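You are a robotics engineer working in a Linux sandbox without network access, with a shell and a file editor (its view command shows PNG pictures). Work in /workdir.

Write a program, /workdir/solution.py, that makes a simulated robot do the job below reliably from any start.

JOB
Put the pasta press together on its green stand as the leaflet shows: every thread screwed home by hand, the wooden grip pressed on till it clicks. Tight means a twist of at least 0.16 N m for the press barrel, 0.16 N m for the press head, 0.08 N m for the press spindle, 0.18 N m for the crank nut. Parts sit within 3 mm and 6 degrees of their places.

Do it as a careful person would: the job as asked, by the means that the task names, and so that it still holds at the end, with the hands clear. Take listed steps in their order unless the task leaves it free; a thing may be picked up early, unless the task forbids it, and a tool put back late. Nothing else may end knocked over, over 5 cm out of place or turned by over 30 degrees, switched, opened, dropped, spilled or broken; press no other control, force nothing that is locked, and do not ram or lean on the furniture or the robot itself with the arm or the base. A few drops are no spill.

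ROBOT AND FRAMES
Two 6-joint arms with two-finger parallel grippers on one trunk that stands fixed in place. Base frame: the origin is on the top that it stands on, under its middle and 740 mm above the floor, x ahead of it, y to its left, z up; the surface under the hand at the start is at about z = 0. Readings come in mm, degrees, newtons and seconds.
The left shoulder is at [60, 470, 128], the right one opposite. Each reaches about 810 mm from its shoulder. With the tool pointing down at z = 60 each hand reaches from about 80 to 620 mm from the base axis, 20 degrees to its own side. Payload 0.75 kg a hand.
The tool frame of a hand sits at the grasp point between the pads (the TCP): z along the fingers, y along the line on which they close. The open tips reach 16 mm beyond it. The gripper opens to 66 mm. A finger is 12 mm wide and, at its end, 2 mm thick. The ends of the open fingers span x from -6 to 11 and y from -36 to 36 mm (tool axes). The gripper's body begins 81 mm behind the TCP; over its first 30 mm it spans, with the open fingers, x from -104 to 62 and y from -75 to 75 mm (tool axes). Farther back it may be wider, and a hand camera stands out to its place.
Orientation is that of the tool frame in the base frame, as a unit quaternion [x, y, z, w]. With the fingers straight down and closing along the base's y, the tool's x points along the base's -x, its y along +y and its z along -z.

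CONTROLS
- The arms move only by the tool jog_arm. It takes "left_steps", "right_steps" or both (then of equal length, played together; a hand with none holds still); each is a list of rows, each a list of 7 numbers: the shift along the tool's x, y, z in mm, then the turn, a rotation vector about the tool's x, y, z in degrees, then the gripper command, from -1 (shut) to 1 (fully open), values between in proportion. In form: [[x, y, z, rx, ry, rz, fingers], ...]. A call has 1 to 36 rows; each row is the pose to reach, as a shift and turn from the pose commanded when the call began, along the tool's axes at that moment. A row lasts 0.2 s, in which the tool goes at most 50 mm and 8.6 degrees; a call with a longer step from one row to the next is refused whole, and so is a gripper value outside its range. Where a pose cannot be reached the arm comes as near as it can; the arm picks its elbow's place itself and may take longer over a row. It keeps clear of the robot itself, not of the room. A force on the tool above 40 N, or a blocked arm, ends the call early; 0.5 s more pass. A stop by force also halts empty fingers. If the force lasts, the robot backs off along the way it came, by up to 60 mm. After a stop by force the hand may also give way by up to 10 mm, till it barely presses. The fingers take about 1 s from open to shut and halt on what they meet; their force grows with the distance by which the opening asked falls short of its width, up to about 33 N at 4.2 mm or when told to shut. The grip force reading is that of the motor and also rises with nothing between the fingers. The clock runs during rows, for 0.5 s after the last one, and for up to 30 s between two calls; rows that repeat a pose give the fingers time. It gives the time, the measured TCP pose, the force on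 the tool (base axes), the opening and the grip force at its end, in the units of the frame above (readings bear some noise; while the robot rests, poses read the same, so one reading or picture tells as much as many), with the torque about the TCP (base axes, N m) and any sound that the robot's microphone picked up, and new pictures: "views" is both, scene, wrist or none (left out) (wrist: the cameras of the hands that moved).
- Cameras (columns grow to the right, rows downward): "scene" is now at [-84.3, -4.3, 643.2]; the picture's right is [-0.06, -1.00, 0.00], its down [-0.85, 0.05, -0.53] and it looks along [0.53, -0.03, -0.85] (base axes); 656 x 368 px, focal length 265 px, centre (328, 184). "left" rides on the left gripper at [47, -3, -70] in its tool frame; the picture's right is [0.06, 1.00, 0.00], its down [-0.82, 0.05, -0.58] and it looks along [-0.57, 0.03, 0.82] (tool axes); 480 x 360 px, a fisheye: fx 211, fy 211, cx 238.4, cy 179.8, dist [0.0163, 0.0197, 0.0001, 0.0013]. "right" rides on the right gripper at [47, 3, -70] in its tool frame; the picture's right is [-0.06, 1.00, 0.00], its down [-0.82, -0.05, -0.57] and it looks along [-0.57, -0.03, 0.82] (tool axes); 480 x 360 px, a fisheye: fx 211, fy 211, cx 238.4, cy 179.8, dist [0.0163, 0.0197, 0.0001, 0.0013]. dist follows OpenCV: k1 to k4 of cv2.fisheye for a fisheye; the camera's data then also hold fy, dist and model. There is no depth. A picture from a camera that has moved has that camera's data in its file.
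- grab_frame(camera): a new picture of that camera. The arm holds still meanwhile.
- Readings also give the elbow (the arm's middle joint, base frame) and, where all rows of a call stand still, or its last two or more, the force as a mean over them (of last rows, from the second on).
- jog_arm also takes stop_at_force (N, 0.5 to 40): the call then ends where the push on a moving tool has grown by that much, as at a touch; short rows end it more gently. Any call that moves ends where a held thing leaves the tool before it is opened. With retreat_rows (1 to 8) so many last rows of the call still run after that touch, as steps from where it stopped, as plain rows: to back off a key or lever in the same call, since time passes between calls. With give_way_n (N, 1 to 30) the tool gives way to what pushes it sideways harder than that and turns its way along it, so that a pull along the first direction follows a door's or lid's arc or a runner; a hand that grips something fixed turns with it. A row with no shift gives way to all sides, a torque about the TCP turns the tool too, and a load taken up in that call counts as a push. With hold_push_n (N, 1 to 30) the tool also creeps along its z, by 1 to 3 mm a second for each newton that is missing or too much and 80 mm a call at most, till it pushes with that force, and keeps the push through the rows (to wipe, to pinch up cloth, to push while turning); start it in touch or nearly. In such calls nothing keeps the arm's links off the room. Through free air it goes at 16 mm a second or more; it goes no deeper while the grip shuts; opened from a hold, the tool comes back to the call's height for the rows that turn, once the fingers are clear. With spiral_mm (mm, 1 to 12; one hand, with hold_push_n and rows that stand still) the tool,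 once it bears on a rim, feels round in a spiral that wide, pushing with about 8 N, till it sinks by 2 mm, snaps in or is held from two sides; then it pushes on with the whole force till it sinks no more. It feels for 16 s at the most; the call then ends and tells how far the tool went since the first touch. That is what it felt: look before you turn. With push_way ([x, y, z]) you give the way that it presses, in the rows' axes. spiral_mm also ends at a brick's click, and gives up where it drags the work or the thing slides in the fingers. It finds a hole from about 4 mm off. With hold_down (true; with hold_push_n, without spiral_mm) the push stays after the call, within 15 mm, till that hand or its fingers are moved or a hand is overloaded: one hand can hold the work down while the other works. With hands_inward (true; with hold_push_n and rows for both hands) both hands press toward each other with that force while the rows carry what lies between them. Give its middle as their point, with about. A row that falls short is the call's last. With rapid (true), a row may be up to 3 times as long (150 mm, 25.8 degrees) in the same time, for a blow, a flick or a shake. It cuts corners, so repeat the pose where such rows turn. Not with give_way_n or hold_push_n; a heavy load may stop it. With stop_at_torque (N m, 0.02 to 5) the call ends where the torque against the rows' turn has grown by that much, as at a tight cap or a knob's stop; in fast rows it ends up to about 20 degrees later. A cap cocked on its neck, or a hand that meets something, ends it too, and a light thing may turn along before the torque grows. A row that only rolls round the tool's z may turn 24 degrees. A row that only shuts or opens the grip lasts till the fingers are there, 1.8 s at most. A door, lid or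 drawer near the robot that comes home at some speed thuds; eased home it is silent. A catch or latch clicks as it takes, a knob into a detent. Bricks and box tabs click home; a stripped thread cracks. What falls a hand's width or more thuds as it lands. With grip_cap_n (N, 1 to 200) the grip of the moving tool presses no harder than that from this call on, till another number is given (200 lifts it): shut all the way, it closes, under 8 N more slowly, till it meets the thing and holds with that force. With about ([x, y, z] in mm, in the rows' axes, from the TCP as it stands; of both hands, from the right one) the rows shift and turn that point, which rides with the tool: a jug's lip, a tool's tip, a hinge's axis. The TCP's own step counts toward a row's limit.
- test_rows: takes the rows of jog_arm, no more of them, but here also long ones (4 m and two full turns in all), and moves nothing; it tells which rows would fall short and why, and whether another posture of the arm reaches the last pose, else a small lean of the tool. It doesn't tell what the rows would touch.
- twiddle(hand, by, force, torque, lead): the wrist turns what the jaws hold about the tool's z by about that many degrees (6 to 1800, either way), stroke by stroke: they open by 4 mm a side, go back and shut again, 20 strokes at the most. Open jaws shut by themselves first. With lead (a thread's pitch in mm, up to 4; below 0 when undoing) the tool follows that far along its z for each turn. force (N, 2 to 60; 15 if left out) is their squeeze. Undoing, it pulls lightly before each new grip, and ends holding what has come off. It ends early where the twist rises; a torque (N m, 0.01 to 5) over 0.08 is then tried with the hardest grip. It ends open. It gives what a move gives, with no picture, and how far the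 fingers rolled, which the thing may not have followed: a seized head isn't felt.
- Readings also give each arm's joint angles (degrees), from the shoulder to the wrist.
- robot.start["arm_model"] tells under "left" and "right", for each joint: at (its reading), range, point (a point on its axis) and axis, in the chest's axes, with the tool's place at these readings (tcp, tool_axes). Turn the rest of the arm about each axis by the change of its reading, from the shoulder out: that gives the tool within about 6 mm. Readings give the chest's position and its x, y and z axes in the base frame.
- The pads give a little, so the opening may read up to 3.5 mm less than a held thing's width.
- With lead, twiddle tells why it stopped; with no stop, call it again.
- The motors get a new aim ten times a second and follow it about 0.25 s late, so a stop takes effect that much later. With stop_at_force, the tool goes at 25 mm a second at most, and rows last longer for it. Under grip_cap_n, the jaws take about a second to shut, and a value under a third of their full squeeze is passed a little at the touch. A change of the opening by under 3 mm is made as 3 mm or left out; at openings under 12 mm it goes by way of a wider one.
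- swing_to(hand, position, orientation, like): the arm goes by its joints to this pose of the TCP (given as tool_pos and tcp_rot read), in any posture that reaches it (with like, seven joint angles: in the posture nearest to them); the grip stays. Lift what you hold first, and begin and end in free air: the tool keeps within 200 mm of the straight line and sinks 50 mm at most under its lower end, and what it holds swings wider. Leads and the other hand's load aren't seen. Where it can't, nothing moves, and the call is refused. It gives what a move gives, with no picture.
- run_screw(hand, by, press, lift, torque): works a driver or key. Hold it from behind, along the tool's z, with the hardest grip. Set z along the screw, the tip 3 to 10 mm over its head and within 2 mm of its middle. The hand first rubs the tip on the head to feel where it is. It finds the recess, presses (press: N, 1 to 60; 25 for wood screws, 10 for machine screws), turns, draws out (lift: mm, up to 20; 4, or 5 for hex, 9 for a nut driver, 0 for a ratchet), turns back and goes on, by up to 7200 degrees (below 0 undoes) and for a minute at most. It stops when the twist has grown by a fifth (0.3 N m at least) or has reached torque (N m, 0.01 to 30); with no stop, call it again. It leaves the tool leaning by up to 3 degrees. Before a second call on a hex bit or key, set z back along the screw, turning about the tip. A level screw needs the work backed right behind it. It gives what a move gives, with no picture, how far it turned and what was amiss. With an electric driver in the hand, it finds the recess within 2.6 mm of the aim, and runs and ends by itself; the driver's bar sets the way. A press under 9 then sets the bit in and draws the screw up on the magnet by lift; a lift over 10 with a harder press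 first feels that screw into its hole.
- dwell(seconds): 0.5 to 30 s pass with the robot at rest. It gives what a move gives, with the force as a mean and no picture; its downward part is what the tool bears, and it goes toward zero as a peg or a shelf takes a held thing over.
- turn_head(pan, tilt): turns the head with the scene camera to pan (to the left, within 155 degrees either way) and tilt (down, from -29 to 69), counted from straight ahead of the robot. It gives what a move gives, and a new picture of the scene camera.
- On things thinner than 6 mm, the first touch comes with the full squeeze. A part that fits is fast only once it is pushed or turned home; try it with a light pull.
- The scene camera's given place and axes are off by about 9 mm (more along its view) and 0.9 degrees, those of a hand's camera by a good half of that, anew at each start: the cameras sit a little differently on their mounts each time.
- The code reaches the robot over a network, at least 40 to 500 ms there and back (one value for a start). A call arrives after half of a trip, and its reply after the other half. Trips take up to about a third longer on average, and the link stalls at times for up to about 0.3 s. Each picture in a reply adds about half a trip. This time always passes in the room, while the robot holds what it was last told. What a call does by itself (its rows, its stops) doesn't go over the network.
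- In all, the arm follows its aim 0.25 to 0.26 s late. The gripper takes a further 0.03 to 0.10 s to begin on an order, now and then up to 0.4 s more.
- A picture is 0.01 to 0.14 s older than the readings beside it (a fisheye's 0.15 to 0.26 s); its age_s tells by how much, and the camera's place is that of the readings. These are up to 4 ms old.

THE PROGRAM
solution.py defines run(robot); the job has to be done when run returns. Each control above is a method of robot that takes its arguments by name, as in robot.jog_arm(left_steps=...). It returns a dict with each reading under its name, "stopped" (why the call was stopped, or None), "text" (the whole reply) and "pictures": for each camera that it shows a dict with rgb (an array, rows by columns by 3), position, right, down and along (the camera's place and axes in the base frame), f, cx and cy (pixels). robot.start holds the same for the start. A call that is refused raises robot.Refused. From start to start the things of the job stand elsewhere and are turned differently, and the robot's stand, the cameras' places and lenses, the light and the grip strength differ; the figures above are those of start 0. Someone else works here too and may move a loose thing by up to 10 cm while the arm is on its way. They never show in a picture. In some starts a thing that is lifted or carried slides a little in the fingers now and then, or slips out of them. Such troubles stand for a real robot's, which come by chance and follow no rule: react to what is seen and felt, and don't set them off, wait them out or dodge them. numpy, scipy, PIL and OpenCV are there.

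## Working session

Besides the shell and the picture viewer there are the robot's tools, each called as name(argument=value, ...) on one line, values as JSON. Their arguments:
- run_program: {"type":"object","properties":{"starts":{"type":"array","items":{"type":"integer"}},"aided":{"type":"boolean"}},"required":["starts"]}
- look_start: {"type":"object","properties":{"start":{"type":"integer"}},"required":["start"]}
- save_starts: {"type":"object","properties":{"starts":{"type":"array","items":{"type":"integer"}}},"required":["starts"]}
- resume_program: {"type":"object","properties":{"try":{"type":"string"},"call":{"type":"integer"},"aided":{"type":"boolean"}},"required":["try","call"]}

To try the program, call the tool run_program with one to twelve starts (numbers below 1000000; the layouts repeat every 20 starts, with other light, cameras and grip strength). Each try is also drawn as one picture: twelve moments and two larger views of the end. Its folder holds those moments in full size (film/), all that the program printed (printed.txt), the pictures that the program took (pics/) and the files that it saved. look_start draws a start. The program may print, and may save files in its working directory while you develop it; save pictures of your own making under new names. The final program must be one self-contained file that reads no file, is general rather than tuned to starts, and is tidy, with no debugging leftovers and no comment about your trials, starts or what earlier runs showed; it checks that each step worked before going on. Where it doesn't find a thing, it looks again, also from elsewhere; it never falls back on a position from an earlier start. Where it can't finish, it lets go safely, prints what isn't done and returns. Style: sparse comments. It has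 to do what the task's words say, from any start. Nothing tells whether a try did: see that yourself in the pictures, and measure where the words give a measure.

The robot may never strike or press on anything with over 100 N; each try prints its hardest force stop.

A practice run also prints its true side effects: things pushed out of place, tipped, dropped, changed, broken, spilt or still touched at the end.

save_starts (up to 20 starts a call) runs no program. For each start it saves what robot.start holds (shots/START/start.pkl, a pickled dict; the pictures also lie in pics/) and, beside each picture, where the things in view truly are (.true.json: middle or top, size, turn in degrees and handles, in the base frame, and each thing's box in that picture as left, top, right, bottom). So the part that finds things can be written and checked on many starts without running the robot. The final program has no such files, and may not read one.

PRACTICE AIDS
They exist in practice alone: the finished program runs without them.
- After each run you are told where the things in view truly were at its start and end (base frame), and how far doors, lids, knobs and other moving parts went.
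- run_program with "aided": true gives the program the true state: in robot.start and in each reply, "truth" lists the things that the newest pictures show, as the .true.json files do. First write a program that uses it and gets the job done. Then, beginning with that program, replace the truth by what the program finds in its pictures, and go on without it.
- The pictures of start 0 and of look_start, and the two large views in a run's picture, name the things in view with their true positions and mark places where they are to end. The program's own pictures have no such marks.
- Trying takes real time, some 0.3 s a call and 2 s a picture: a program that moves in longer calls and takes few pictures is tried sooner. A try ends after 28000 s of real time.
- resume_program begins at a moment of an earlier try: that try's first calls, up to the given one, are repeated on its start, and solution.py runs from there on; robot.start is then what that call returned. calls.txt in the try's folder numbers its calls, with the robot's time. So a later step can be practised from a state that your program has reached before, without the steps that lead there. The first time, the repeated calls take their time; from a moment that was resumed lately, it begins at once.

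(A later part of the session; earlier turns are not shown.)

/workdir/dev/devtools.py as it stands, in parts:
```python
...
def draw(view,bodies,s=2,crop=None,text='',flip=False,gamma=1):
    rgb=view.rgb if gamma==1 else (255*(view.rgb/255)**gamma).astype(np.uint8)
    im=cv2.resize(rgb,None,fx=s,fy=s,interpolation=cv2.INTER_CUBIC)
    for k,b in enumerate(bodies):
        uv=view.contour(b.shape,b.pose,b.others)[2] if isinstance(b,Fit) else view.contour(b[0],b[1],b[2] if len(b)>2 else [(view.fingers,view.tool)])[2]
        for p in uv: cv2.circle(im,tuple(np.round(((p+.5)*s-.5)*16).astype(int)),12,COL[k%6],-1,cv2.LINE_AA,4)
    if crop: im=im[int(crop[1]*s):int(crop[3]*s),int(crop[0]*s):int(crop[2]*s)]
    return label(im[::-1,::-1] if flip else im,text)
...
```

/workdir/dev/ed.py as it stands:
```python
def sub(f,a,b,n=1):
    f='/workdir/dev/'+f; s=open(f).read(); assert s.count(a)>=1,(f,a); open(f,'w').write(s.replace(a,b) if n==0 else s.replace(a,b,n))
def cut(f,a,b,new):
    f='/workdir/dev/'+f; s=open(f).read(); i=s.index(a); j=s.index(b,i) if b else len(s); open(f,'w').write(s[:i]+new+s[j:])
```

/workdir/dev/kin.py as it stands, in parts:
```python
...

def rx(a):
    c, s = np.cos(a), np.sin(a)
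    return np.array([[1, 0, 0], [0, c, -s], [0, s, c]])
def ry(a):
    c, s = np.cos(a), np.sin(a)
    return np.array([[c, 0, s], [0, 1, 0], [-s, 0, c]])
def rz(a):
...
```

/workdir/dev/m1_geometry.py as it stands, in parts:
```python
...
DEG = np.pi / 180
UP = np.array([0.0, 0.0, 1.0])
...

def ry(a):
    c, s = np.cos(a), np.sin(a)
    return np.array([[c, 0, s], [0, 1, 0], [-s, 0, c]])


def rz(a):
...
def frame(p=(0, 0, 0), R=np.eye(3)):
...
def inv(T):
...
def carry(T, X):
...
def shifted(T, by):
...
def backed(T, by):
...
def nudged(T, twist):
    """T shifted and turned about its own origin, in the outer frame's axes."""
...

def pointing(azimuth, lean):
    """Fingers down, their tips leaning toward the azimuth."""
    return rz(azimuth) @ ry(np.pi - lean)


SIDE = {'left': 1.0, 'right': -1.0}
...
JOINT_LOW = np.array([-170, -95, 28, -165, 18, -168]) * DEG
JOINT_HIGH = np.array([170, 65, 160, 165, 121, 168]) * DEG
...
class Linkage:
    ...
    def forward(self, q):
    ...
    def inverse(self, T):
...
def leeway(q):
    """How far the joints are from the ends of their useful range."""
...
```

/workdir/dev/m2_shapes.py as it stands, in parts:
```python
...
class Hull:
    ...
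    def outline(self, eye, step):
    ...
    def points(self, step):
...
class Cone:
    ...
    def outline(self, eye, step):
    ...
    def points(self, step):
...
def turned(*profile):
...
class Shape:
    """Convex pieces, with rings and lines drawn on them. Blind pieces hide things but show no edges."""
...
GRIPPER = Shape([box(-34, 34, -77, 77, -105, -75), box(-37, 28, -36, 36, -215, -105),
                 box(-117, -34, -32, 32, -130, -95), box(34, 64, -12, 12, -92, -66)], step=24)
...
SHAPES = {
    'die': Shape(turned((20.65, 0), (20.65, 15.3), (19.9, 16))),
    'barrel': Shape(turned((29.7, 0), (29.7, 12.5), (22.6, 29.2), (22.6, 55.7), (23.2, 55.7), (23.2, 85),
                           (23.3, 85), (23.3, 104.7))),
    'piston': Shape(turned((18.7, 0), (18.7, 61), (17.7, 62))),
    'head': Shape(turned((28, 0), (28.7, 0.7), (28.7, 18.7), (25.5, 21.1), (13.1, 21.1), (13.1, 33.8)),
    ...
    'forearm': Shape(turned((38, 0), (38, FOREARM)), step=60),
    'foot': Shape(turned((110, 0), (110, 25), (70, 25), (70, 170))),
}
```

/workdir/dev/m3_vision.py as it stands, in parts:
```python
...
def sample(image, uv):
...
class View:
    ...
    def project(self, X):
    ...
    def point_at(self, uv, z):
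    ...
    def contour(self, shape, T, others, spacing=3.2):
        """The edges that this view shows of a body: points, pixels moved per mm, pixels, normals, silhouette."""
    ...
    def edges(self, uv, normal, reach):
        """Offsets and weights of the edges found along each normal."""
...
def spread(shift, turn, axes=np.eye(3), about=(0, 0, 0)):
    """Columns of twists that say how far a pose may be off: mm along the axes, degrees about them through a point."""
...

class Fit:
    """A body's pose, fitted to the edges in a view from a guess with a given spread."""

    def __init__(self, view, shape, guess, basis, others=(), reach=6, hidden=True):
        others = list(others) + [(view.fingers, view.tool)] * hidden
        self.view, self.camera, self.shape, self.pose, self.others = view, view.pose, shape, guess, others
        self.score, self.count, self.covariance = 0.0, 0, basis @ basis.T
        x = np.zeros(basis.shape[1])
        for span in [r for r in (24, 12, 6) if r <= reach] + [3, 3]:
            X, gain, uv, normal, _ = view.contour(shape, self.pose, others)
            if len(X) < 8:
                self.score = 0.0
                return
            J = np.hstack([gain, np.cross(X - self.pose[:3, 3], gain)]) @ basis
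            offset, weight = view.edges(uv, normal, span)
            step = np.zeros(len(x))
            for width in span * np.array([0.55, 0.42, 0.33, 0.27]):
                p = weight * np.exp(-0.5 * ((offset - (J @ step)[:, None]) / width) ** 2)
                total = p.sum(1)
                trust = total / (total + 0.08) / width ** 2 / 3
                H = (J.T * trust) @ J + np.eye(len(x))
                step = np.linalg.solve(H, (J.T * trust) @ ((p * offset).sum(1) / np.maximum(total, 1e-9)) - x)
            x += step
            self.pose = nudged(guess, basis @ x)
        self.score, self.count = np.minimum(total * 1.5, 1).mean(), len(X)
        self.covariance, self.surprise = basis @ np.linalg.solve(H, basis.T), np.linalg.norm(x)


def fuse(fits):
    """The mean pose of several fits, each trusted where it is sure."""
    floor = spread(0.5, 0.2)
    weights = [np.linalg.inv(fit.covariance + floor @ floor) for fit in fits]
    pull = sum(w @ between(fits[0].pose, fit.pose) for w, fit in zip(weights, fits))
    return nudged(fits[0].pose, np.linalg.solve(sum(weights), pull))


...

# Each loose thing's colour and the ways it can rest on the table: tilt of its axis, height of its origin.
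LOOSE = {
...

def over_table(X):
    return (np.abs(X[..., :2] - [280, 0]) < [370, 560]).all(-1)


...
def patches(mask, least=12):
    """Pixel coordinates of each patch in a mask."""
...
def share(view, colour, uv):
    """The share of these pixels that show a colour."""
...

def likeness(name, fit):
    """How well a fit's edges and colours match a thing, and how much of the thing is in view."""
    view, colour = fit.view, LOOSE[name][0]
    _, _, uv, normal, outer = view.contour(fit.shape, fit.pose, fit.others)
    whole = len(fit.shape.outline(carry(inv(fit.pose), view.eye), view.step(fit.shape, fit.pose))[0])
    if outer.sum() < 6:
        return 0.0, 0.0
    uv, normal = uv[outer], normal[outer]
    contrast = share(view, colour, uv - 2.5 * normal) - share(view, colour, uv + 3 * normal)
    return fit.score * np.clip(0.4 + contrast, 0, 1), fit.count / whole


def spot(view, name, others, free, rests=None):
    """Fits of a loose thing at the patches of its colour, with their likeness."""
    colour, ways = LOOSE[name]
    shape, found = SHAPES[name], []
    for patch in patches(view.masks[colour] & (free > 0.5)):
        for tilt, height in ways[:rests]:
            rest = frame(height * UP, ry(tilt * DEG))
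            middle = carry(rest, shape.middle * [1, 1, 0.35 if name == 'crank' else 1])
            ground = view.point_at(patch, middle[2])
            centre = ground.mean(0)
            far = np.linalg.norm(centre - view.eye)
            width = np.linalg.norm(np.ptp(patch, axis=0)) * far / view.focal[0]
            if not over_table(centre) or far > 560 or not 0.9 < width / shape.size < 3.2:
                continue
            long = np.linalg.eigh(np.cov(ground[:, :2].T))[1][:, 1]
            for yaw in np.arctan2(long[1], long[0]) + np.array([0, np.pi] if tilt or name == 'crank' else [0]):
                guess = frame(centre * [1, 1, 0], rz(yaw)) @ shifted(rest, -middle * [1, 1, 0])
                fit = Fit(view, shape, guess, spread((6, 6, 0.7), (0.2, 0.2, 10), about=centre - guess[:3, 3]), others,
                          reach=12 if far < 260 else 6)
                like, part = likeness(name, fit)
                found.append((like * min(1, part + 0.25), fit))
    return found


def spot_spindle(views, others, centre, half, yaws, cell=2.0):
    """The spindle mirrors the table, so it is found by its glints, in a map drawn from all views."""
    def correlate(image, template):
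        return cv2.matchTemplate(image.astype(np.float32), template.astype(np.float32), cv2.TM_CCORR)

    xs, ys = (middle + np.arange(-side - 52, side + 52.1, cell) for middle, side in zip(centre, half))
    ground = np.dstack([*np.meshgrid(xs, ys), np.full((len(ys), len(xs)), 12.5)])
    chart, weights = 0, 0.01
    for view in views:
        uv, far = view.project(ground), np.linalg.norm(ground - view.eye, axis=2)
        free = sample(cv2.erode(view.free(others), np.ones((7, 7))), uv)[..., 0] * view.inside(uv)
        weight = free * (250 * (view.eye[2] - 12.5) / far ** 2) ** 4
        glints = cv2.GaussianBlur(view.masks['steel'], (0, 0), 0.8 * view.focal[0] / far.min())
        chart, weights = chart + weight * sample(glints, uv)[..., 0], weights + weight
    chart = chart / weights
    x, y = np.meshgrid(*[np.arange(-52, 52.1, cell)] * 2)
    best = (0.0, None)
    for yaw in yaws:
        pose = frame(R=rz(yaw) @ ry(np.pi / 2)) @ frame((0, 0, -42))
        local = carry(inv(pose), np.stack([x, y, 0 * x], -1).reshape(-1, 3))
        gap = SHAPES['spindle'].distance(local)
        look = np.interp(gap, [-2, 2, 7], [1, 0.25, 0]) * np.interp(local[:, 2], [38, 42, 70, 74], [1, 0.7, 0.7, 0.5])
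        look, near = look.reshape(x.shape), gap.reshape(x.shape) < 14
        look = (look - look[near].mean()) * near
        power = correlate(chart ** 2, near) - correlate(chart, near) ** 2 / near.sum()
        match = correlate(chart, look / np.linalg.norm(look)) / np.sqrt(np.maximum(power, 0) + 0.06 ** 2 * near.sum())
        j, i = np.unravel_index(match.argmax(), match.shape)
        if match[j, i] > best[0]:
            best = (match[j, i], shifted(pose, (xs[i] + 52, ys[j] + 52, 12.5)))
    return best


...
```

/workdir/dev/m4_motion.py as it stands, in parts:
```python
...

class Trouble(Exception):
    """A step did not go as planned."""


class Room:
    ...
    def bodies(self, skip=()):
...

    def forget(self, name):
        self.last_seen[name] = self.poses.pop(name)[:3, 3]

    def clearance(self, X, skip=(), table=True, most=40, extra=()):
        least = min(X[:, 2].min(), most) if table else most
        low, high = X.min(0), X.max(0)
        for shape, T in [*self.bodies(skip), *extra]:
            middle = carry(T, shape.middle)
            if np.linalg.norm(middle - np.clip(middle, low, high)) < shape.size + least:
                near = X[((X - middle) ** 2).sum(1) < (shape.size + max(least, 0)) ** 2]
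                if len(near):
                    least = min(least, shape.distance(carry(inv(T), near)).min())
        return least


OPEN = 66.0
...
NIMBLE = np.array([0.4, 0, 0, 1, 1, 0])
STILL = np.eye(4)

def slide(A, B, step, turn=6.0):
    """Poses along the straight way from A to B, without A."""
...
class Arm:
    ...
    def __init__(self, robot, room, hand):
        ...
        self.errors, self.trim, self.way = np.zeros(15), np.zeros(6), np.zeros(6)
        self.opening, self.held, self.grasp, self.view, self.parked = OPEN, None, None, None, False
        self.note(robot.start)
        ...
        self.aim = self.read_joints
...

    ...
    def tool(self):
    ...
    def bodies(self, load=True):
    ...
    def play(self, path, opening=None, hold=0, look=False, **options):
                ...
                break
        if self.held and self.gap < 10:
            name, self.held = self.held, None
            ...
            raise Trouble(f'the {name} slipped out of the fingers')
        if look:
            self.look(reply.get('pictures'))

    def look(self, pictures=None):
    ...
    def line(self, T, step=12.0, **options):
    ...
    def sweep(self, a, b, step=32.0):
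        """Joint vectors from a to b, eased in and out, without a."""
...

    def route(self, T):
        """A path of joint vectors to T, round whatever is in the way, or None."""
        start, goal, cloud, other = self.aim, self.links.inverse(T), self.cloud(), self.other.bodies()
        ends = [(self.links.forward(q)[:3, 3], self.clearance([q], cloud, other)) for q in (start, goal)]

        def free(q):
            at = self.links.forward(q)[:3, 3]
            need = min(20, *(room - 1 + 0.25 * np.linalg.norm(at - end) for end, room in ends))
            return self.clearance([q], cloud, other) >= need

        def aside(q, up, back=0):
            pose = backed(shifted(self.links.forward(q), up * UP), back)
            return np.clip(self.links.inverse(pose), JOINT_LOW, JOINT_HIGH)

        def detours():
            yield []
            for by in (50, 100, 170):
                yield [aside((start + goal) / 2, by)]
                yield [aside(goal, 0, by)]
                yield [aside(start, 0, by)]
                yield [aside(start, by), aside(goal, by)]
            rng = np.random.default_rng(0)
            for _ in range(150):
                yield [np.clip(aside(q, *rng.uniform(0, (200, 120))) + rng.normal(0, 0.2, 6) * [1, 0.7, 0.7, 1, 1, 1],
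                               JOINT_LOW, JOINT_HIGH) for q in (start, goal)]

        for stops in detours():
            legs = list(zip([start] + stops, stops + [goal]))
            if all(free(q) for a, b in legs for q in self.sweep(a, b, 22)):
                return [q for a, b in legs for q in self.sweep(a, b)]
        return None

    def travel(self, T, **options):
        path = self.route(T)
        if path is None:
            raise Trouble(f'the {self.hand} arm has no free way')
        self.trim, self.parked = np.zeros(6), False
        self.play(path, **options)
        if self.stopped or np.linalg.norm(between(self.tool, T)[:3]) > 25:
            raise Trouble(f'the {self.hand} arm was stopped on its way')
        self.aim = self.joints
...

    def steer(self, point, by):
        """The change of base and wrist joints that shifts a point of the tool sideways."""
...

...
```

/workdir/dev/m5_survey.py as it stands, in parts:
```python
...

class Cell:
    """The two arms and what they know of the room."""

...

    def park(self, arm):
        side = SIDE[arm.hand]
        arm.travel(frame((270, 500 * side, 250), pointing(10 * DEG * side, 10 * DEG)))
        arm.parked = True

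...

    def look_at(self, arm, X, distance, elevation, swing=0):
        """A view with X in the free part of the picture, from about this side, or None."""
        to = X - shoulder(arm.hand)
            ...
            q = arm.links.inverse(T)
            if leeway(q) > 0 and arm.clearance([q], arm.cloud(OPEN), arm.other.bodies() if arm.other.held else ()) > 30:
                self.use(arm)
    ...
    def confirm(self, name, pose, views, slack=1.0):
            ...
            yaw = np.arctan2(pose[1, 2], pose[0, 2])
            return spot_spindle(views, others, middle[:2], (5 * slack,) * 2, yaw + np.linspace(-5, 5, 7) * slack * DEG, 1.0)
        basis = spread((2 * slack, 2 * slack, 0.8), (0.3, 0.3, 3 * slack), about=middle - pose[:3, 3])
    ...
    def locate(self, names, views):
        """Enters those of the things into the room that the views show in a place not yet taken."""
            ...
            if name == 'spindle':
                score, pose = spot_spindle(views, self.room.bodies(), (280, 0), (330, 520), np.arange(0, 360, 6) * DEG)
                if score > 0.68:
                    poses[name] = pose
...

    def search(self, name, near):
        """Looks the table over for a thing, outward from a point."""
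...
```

View /workdir/v/a.png

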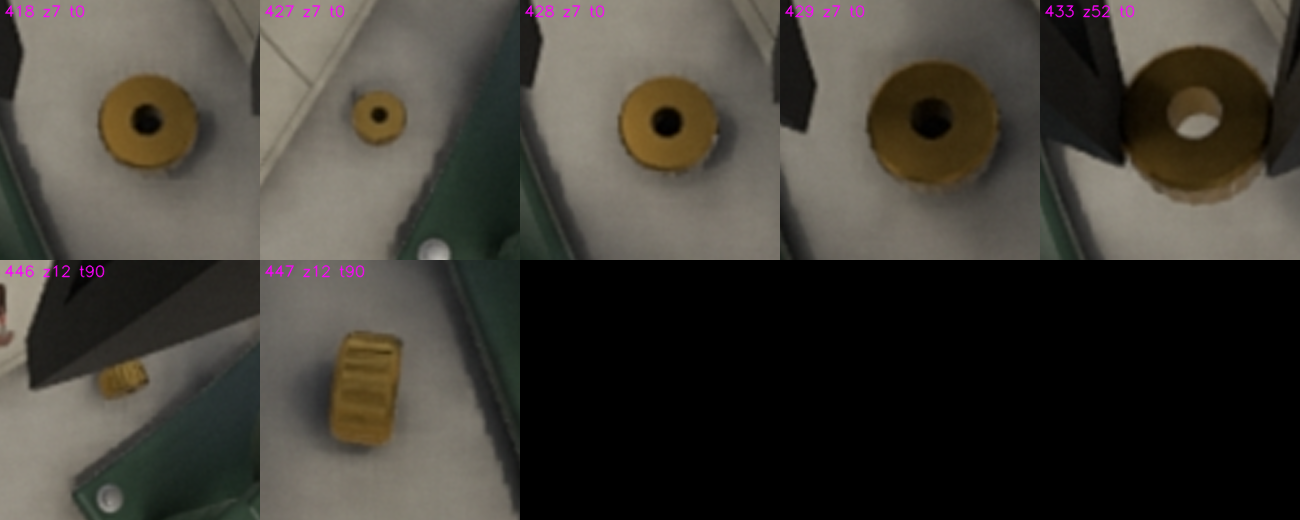

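```bash
cd /workdir/dev; mkdir -p old/b; cp m[1-7]*.py old/b/; grep -h -B0 "confirm crank" ../runs/038_start10[03]/trace.txt | head -8 | cut -c1-70; python3 - <<'E'
from ed import *
# ---- geometry, shapes
sub('m1_geometry.py',"def ry(a):","""def rx(a):
    c, s = np.cos(a), np.sin(a)
    return np.array([[1, 0, 0], [0, c, -s], [0, s, c]])


def ry(a):""")
sub('m1_geometry.py',"def pointing(","""def tilt_of(T):
    return np.arccos(np.clip(T[2, 2], -1, 1))


def pointing(""")
sub('m2_shapes.py',"""    'foot': Shape(turned((110, 0), (110, 25), (70, 25), (70, 170))),
}
""","""    'foot': Shape(turned((110, 0), (110, 25), (70, 25), (70, 170))),
}
SHAPES['bridge'] = Shape(SHAPES['stand'].solids[1:])


@lru_cache(None)
def at_rest(name, pitch, roll=0):
    \"\"\"A thing's pose when it is turned by these degrees and touches the table, its middle over the origin.\"\"\"
    shape, R = SHAPES[name], ry(pitch * DEG) @ rx(roll * DEG)
    lowest = min((piece.points(4) @ R[2]).min() for piece in shape.solids)
    return frame((*-(R @ shape.middle)[:2], -lowest), R)
""")
# ---- vision
cut('m3_vision.py','class Fit:','def fuse(','''class Fit:
    """A body's pose, fitted to the edges in a view or a list of views, from a guess with a given spread."""

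    def __init__(self, views, shape, guess, basis, others=(), reach=6, hidden=True):
        self.views = views if isinstance(views, list) else [views]
        self.view, self.camera, self.shape, self.pose = self.views[0], self.views[0].pose, shape, guess
        self.hiding = {view: list(others) + [(view.fingers, view.tool)] * hidden for view in self.views}
        self.score, self.count, self.covariance, self.surprise = 0.0, 0, basis @ basis.T, np.inf
        x = np.zeros(basis.shape[1])
        for span in [r for r in (24, 12, 6) if r <= reach] + [3, 3]:
            found = [(X, gain, *view.edges(uv, normal, span))
                     for view, (X, gain, uv, normal, _) in self.contours() if len(X) >= 8]
            if not found:
                return
            X, gain, offset, weight = map(np.concatenate, zip(*found))
            J = np.hstack([gain, np.cross(X - self.pose[:3, 3], gain)]) @ basis
            step = np.zeros(len(x))
            for width in span * np.array([0.55, 0.42, 0.33, 0.27]):
                p = weight * np.exp(-0.5 * ((offset - (J @ step)[:, None]) / width) ** 2)
                total = p.sum(1)
                trust = total / (total + 0.08) / width ** 2 / 3
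                H = (J.T * trust) @ J + np.eye(len(x))
                step = np.linalg.solve(H, (J.T * trust) @ ((p * offset).sum(1) / np.maximum(total, 1e-9)) - x)
            x += step
            self.pose = nudged(guess, basis @ x)
        self.score, self.count = np.minimum(total * 1.5, 1).mean(), len(X)
        self.covariance, self.surprise = basis @ np.linalg.solve(H, basis.T), np.linalg.norm(x)

    def contours(self):
        return [(view, view.contour(self.shape, self.pose, self.hiding[view])) for view in self.views]


''')
cut('m3_vision.py',"# Each loose thing's colour","def over_table(",'''# Each loose thing's colour, and the ways it comes to rest, as pitch or (pitch, roll): the usual one first.
LOOSE = {
    'die': ('copper', [(0,), (90,)]),
    'barrel': ('brass', [(94,), (0,), (180,)]),
    'piston': ('blue', [(0,), (90,)]),
    'head': ('brass', [(0,), (90,), (134,), (180,)]),
    'spindle': ('steel', [(90,)]),
    'crank': ('red', [(0,), (6, 90), (6, -90), (-14, 180)]),
    'nut': ('brass', [(0,), (90,)]),
    'grip': ('brown', [(83.6,), (0,), (180,)]),
    'holder': ('wood', [(0,)]),
}


''')
cut('m3_vision.py','def likeness(','def spot_spindle(','''def likeness(name, fit):
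    """How well a fit's edges and colours match a thing, and how much of the thing is in view."""
    colour, contrasts, counts, whole = LOOSE[name][0], [], [], 0
    for view, (_, _, uv, normal, outer) in fit.contours():
        whole += len(fit.shape.outline(carry(inv(fit.pose), view.eye), view.step(fit.shape, fit.pose))[0])
        uv, normal = uv[outer], normal[outer]
        contrasts.append(share(view, colour, uv - 2.5 * normal) - share(view, colour, uv + 3 * normal))
        counts.append(len(uv))
    if sum(counts) < 6:
        return 0.0, 0.0
    return fit.score * np.clip(0.4 + np.average(contrasts, weights=counts), 0, 1), fit.count / whole


def blots(view, name, free, height, least=0.9):
    """Where patches of a thing's colour and size meet a level, each as points."""
    for patch in patches(view.masks[LOOSE[name][0]] & (free > 0.5)):
        ground = view.point_at(patch, height)
        far = np.linalg.norm(ground.mean(0) - view.eye)
        width = np.linalg.norm(np.ptp(patch, axis=0)) * far / view.focal[0]
        if over_table(ground.mean(0)) and far < 560 and least < width / SHAPES[name].size < 3.2:
            yield ground


def spot(view, name, others, free):
    """Fits of a thing, resting the usual way, at the patches of its colour, with their likeness."""
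    shape, rest, found = SHAPES[name], at_rest(name, *LOOSE[name][1][0]), []
    for ground in blots(view, name, free, 6 if name == 'crank' else carry(rest, shape.middle)[2]):
        centre, long = ground.mean(0), np.linalg.eigh(np.cov(ground[:, :2].T))[1][:, 1]
        for yaw in np.arctan2(long[1], long[0]) + np.array([0, np.pi] if rest[2, 2] < 1 or name == 'crank' else [0]):
            guess = frame(centre * [1, 1, 0], rz(yaw)) @ rest
            fit = Fit(view, shape, guess, spread((6, 6, 0.7), (0.2, 0.2, 10), about=centre - guess[:3, 3]), others,
                      reach=12 if np.linalg.norm(centre - view.eye) < 260 else 6)
            like, part = likeness(name, fit)
            found.append((like * min(1, part + 0.25), fit))
    return found


def spot_anyhow(views, name, others, place):
    """The likeness and pose of a thing that lies in any way on a place, from close views."""
    shape, found = SHAPES[name], []
    for way in LOOSE[name][1] + [(25,)] * (name in ('die', 'head', 'nut')):
        plain = name != 'crank' and way[0] % 180 == 0
        for yaw in np.arange(0, 1 if plain else 360, 20 if shape.size > 40 else 30) * DEG:
            guess = frame(place, rz(yaw)) @ at_rest(name, *way)
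            for slack in (1, 0.5):
                basis = spread(slack * np.array([7, 7, 3]), slack * np.array([7, 7, 12]), about=guess[:3, :3] @ shape.middle)
                fit = Fit(views, shape, guess, basis, others, reach=12 * slack)
                like, part = likeness(name, fit)
                found.append((like * min(1, part + 0.5), fit.pose))
                if like < 0.4:
                    break
                guess = fit.pose
    return max(found, key=lambda result: result[0])


''')
sub('m3_vision.py',"def spot_spindle(views, others, centre, half, yaws, cell=2.0):","def spot_spindle(views, others, floor, centre, half, yaws, cell=2.0):")
sub('m3_vision.py',"""    ground = np.dstack([*np.meshgrid(xs, ys), np.full((len(ys), len(xs)), 12.5)])
""","""    ground = np.dstack(np.meshgrid(xs, ys, 12.5))
    ground[..., 2] += floor(ground)
""")
sub('m3_vision.py',"""shifted(pose, (xs[i] + 52, ys[j] + 52, 12.5)))
    return best
""","""shifted(pose, (xs[i] + 52, ys[j] + 52, 12.5)))
    return best[0], shifted(best[1], floor(carry(best[1], (0, 0, 50))) * UP)
""")
sub('m3_vision.py',"    best = (0.0, None)\n    for yaw in yaws:","    best = (0.0, frame())\n    for yaw in yaws:")
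# ---- motion
cut('m4_motion.py',"    def forget(","        low, high =",'''    def cover(self, skip=()):
        """The bodies that hide whatever lies on the table or on the stand's plate."""
        return self.bodies(['stand', *skip]) + [(SHAPES['bridge'], self.poses['stand'])]

    def floor(self, X):
        return 10.2 * (np.abs(carry(inv(self.poses['stand']), X)[..., :2]) < [59, 87]).all(-1)

    def forget(self, name):
        self.last_seen[name] = carry(self.poses.pop(name), SHAPES[name].middle)

    def clearance(self, X, skip=(), table=True, most=40, extra=()):
        least = min(X[:, 2].min(), *(WALLS - np.abs(X[:, :2]).max(0)), most) if table else most
''')
sub('m4_motion.py','class Trouble(','WALLS = np.array([680.0, 590.0])\n\n\nclass Trouble(')
sub('m4_motion.py',"self.opening, self.held, self.grasp, self.view, self.parked = OPEN, None, None, None, False","self.opening, self.view, self.parked = OPEN, None, False\n        self.held, self.grasp, self.width = None, None, 0.0")
cut('m4_motion.py',"        if self.held and self.gap < 10:","        if look:\n            self.look(",'''        if self.held and self.gap < 5:
            name, self.held = self.held, None
            self.room.last_seen[name] = self.tool[:3, 3]
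            raise Trouble(f'the {name} slipped out of the fingers')
        if self.held and self.gap < self.width - 8:
            self.grasp, self.width = inv(shifted(self.load, -18 * UP)) @ self.tool, self.gap
            raise Trouble(f'the {self.held} has slid far in the fingers')
''')
cut('m4_motion.py',"    def route(","    def travel(",'''    def route(self, T):
        """A path of joint vectors to T, round whatever is in the way, or None."""
        start, goal, cloud, other = self.aim, self.links.inverse(T), self.cloud(), self.other.bodies()
        ends = [(self.links.forward(q)[:3, 3], self.clearance([q], cloud, other)) for q in (start, goal)]

        def free(a, b, margin):
            for q in self.sweep(a, b, 12 + margin / 2):
                at = self.links.forward(q)[:3, 3]
                need = min(margin, *(room - 1 + margin / 80 * np.linalg.norm(at - end) for end, room in ends))
                if self.clearance([q], cloud, other) < need:
                    return False
            return True

        def aside(q, by, back=0, twist=0):
            pose = backed(shifted(self.links.forward(q), by), back)
            return np.clip(self.links.inverse(pose) + twist, JOINT_LOW, JOINT_HIGH)

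        def joined(stops):
            return [q for a, b in zip(stops, stops[1:]) for q in self.sweep(a, b)]

        detours = [[]] + [stops for by in (50, 100, 170) for stops in (
            [aside((start + goal) / 2, by * UP)], [aside(goal, 0, by)], [aside(start, 0, by)],
            [aside(start, by * UP), aside(goal, by * UP)])]
        for stops in detours:
            if all(free(a, b, 20) for a, b in zip([start] + stops, stops + [goal])):
                return joined([start, *stops, goal])

        # Grow random branches from both ends until two of them can be joined.
        rng, trees = np.random.default_rng(0), ([[start]], [[goal]])
        for turn in range(500):
            mine, theirs, margin = trees[turn % 2], trees[1 - turn % 2], 16 if turn < 150 else 9
            branch = mine[rng.integers(len(mine)) // rng.integers(1, 3)]
            q = aside(branch[-1], rng.normal((0, 0, 30), 40), rng.uniform(0, 50), rng.normal(0, 0.3, 6) * TWISTY)
            if free(branch[-1], q, margin):
                mine.append(branch + [q])
                near = min(theirs, key=lambda way: np.linalg.norm(way[-1] - q) + 0.2 * len(way))
                if free(q, near[-1], margin):
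                    return joined((branch + [q] + near[::-1])[::-1 if turn % 2 else 1])
        return None

''')
sub('m4_motion.py',"STILL = np.eye(4)","TWISTY = np.array([0.1, 0.1, 0.1, 0.6, 0.6, 1])\nSTILL = np.eye(4)")
sub('m4_motion.py',"    def steer(",'''    def draw_back(self):
        """Moves up or back if that gives the hand more room."""
        def room(T):
            path = [self.links.inverse(pose) for pose in slide(self.tool, T, 15)]
            grazes = self.clearance(path, GRIPPER.cloud) < min(6, self.clearance([self.joints], GRIPPER.cloud) - 1)
            return -np.inf if grazes or leeway(path[-1]) < -5 * DEG else min(35, self.clearance(path[-1:], self.cloud()))

        best = max([self.tool, shifted(self.tool, 45 * UP), backed(self.tool, 35), shifted(self.tool, 20 * UP)], key=room)
        self.line(best, 6)

    def steer(''')
# ---- survey
sub('m5_survey.py',"frame((270, 500 * side, 250), pointing(10 * DEG * side, 10 * DEG))","frame((280, 435 * side, 250), pointing(-9 * DEG * side, 10 * DEG))")
sub('m5_survey.py',"def look_at(self, arm, X, distance, elevation, swing=0):","def look_at(self, arm, X, distance, elevation, swing=0, past=()):")
sub('m5_survey.py','''"""A view with X in the free part of the picture, from about this side, or None."""''','''"""A view with X in the free part of the picture, from about this side and past these bodies, or None."""''')
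sub('m5_survey.py',"""            if leeway(q) > 0 and arm""","""            if leeway(q) < 0 or any(shape.distance(carry(inv(at), np.linspace(X, eye, 20)[2:])).min() < 3 for shape, at in past):
                continue
            if arm""")
sub('m5_survey.py',"""            return spot_spindle(views, others, middle[:2], (5 * slack,) * 2, yaw + np.linspace(-5, 5, 7) * slack * DEG, 1.0)""",
"""            return spot_spindle(views, self.room.cover([name]), self.room.floor, middle[:2], (5 * slack,) * 2,
                                yaw + np.linspace(-5, 5, 7) * slack * DEG, 1.0)""")
sub('m5_survey.py',"""                score, pose = spot_spindle(views, self.room.bodies(), (280, 0), (330, 520), np.arange(0, 360, 6) * DEG)
""","""                score, pose = spot_spindle(views, self.room.bodies(), self.room.floor, (280, 0), (330, 520), ALL_ROUND)
""")
sub('m5_survey.py',"class Cell:","ALL_ROUND = np.arange(0, 360, 6) * DEG\n\n\nclass Cell:")
cut('m5_survey.py',"    def search(",None,'''    def view_of(self, X, distance, elevation, swing):
        """An unhindered view of a place by the nearer hand or else the other, or None."""
        arms = sorted(self.arms, key=lambda arm: -SIDE[arm.hand] * X[1])
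        past = [(shape, T) for shape, T in self.room.bodies() if shape.distance(carry(inv(T), X[None]))[0] > 0]
        return next(filter(None, (self.look_at(arm, X, distance, elevation, swing, past) for arm in arms)), None)

    def examine(self, name, place):
        """Looks closely at a place, and enters a thing into the room if it lies there, in whatever way."""
        room, views = self.room, []
        for elevation, swing in ((85, 0), (55, 50), (55, -50), (45, 0)):
            view = len(views) < 3 and self.view_of(place + 14 * UP, 190, elevation, swing)
            if view and all(np.linalg.norm(view.eye - other.eye) > 30 for other in views):
                views.append(view)
        if not views:
            return False
        if name == 'spindle':
            like, pose = spot_spindle(views, room.cover(), room.floor, place[:2], (25, 25), ALL_ROUND, 1.5)
        else:
            centres = [ground.mean(0) for ground in blots(views[0], name, views[0].free(room.cover()), place[2] + 14, 0.6)]
            centre = min(centres, key=lambda centre: np.linalg.norm(centre - place), default=place)
            places = [np.r_[centre[:2], place[2]]] * int(np.linalg.norm((centre - place)[:2]) < 40) or [place]
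            like, pose = spot_anyhow(views, name, room.bodies(), places[0])
        if like > 0.62:
            room.poses[name] = pose
        return like > 0.62

    def hints(self, name, view, cover):
        """Places in a view where a thing may be."""
        if name == 'spindle':
            score, pose = spot_spindle([view], cover, self.room.floor, view.eye[:2], (260, 260), ALL_ROUND)
            centres = [carry(pose, SHAPES[name].middle)] * int(score > 0.55)
        else:
            centres = [ground.mean(0) for ground in blots(view, name, cv2.erode(view.free(cover), np.ones((5, 5))), 16, 0.6)]
        return [np.r_[X[:2], self.room.floor(X)] for X in centres]

    def search(self, name):
        """Looks the table over for a thing, outward from where it was last seen."""
        room, examined = self.room, []
        near = room.last_seen.get(name, room.poses['stand'][:3, 3]) * [1, 1, 0]
        grid = np.array([(x, y, 22.0) for x in range(-30, 621, 50) for y in range(-450, 501, 50)])
        for distance, swing in ((270, 0), (200, 60)):
            todo = np.array([X for X in grid if room.clearance(X[None], table=False) > 5])
            while len(todo):
                index = np.argmin(np.linalg.norm(todo - near, axis=1))
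                view, todo = self.view_of(todo[index], distance, 82, swing), np.delete(todo, index, 0)
                if view is None:
                    continue
                self.locate([other for other in LOOSE if other not in room.poses and other != name], [view])
                for place in sorted(self.hints(name, view, room.cover()), key=lambda X: np.linalg.norm(X - near))[:3]:
                    if all(np.linalg.norm(place - other) > 25 for other in examined):
                        examined.append(place)
                        if self.examine(name, place):
                            return
                free = cv2.erode(view.free(room.cover()), np.ones((25, 25)))
                seen = sample(free, view.project(todo)[:, None])[:, 0, 0] > 0.9 if len(todo) else []
                todo = todo[~(seen & (np.linalg.norm(todo - view.eye, axis=1) < 1.35 * distance))]
            examined.clear()
        raise Trouble(f'the {name} is nowhere to be seen')
''')
sub('m5_survey.py',"""            places = [np.r_[centre[:2], place[2]]] * int(np.linalg.norm((centre - place)[:2]) < 40) or [place]
            like, pose = spot_anyhow(views, name, room.bodies(), places[0])""","""            if np.linalg.norm((centre - place)[:2]) < 40:
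                place = np.r_[centre[:2], place[2]]
            like, pose = spot_anyhow(views, name, room.bodies(), place)""")
sub('devtools.py',"uv=view.contour(b.shape,b.pose,b.others)[2] if","uv=view.contour(b.shape,b.pose,b.hiding[view])[2] if")
E
```

```text
384 828s   confirm crank 0.18 [0. 0. 0.]
384 828s   confirm crank 0.98 [-0.1  0.5 -0.5]
--
393 858s   confirm crank 0.17 [0. 0. 0.]
393 858s   confirm crank 0.93 [-0.   0.1 -0.1]
--
400 881s   confirm crank 0.94 [-0.9  0.4 -0.5]
401 883s   confirm crank 0.92 [ 0.  -0.2  0. ]
```

```bash
cd /workdir; ls dev; wc -l dev/m*.py dev/tracer.py
```

```text
__pycache__
arm0.py
ba.py
boot.py
data3.pkl
det.pkl
devtools.py
ed.py
exp.py
full.py
kin.py
logger.py
look.py
m1_geometry.py
m2_shapes.py
m3_vision.py
m4_motion.py
m5_survey.py
m6_handling.py
m7_assembly.py
models0.py
old
res.py
sheet.py
slides.py
sp.pkl
t1.py
t10.py
t11.py
t12.py
t13.py
t14.py
t15.py
t16.py
t17.py
t18.py
t2.py
t3.py
t4.py
t5.py
t6.py
t7.py
t8.py
t9.py
tracer.py
vis0.py
  137 dev/m1_geometry.py
  199 dev/m2_shapes.py
  385 dev/m3_vision.py
  293 dev/m4_motion.py
  204 dev/m5_survey.py
  236 dev/m6_handling.py
  367 dev/m7_assembly.py
   31 dev/models0.py
   83 dev/tracer.py
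 1935 total
```

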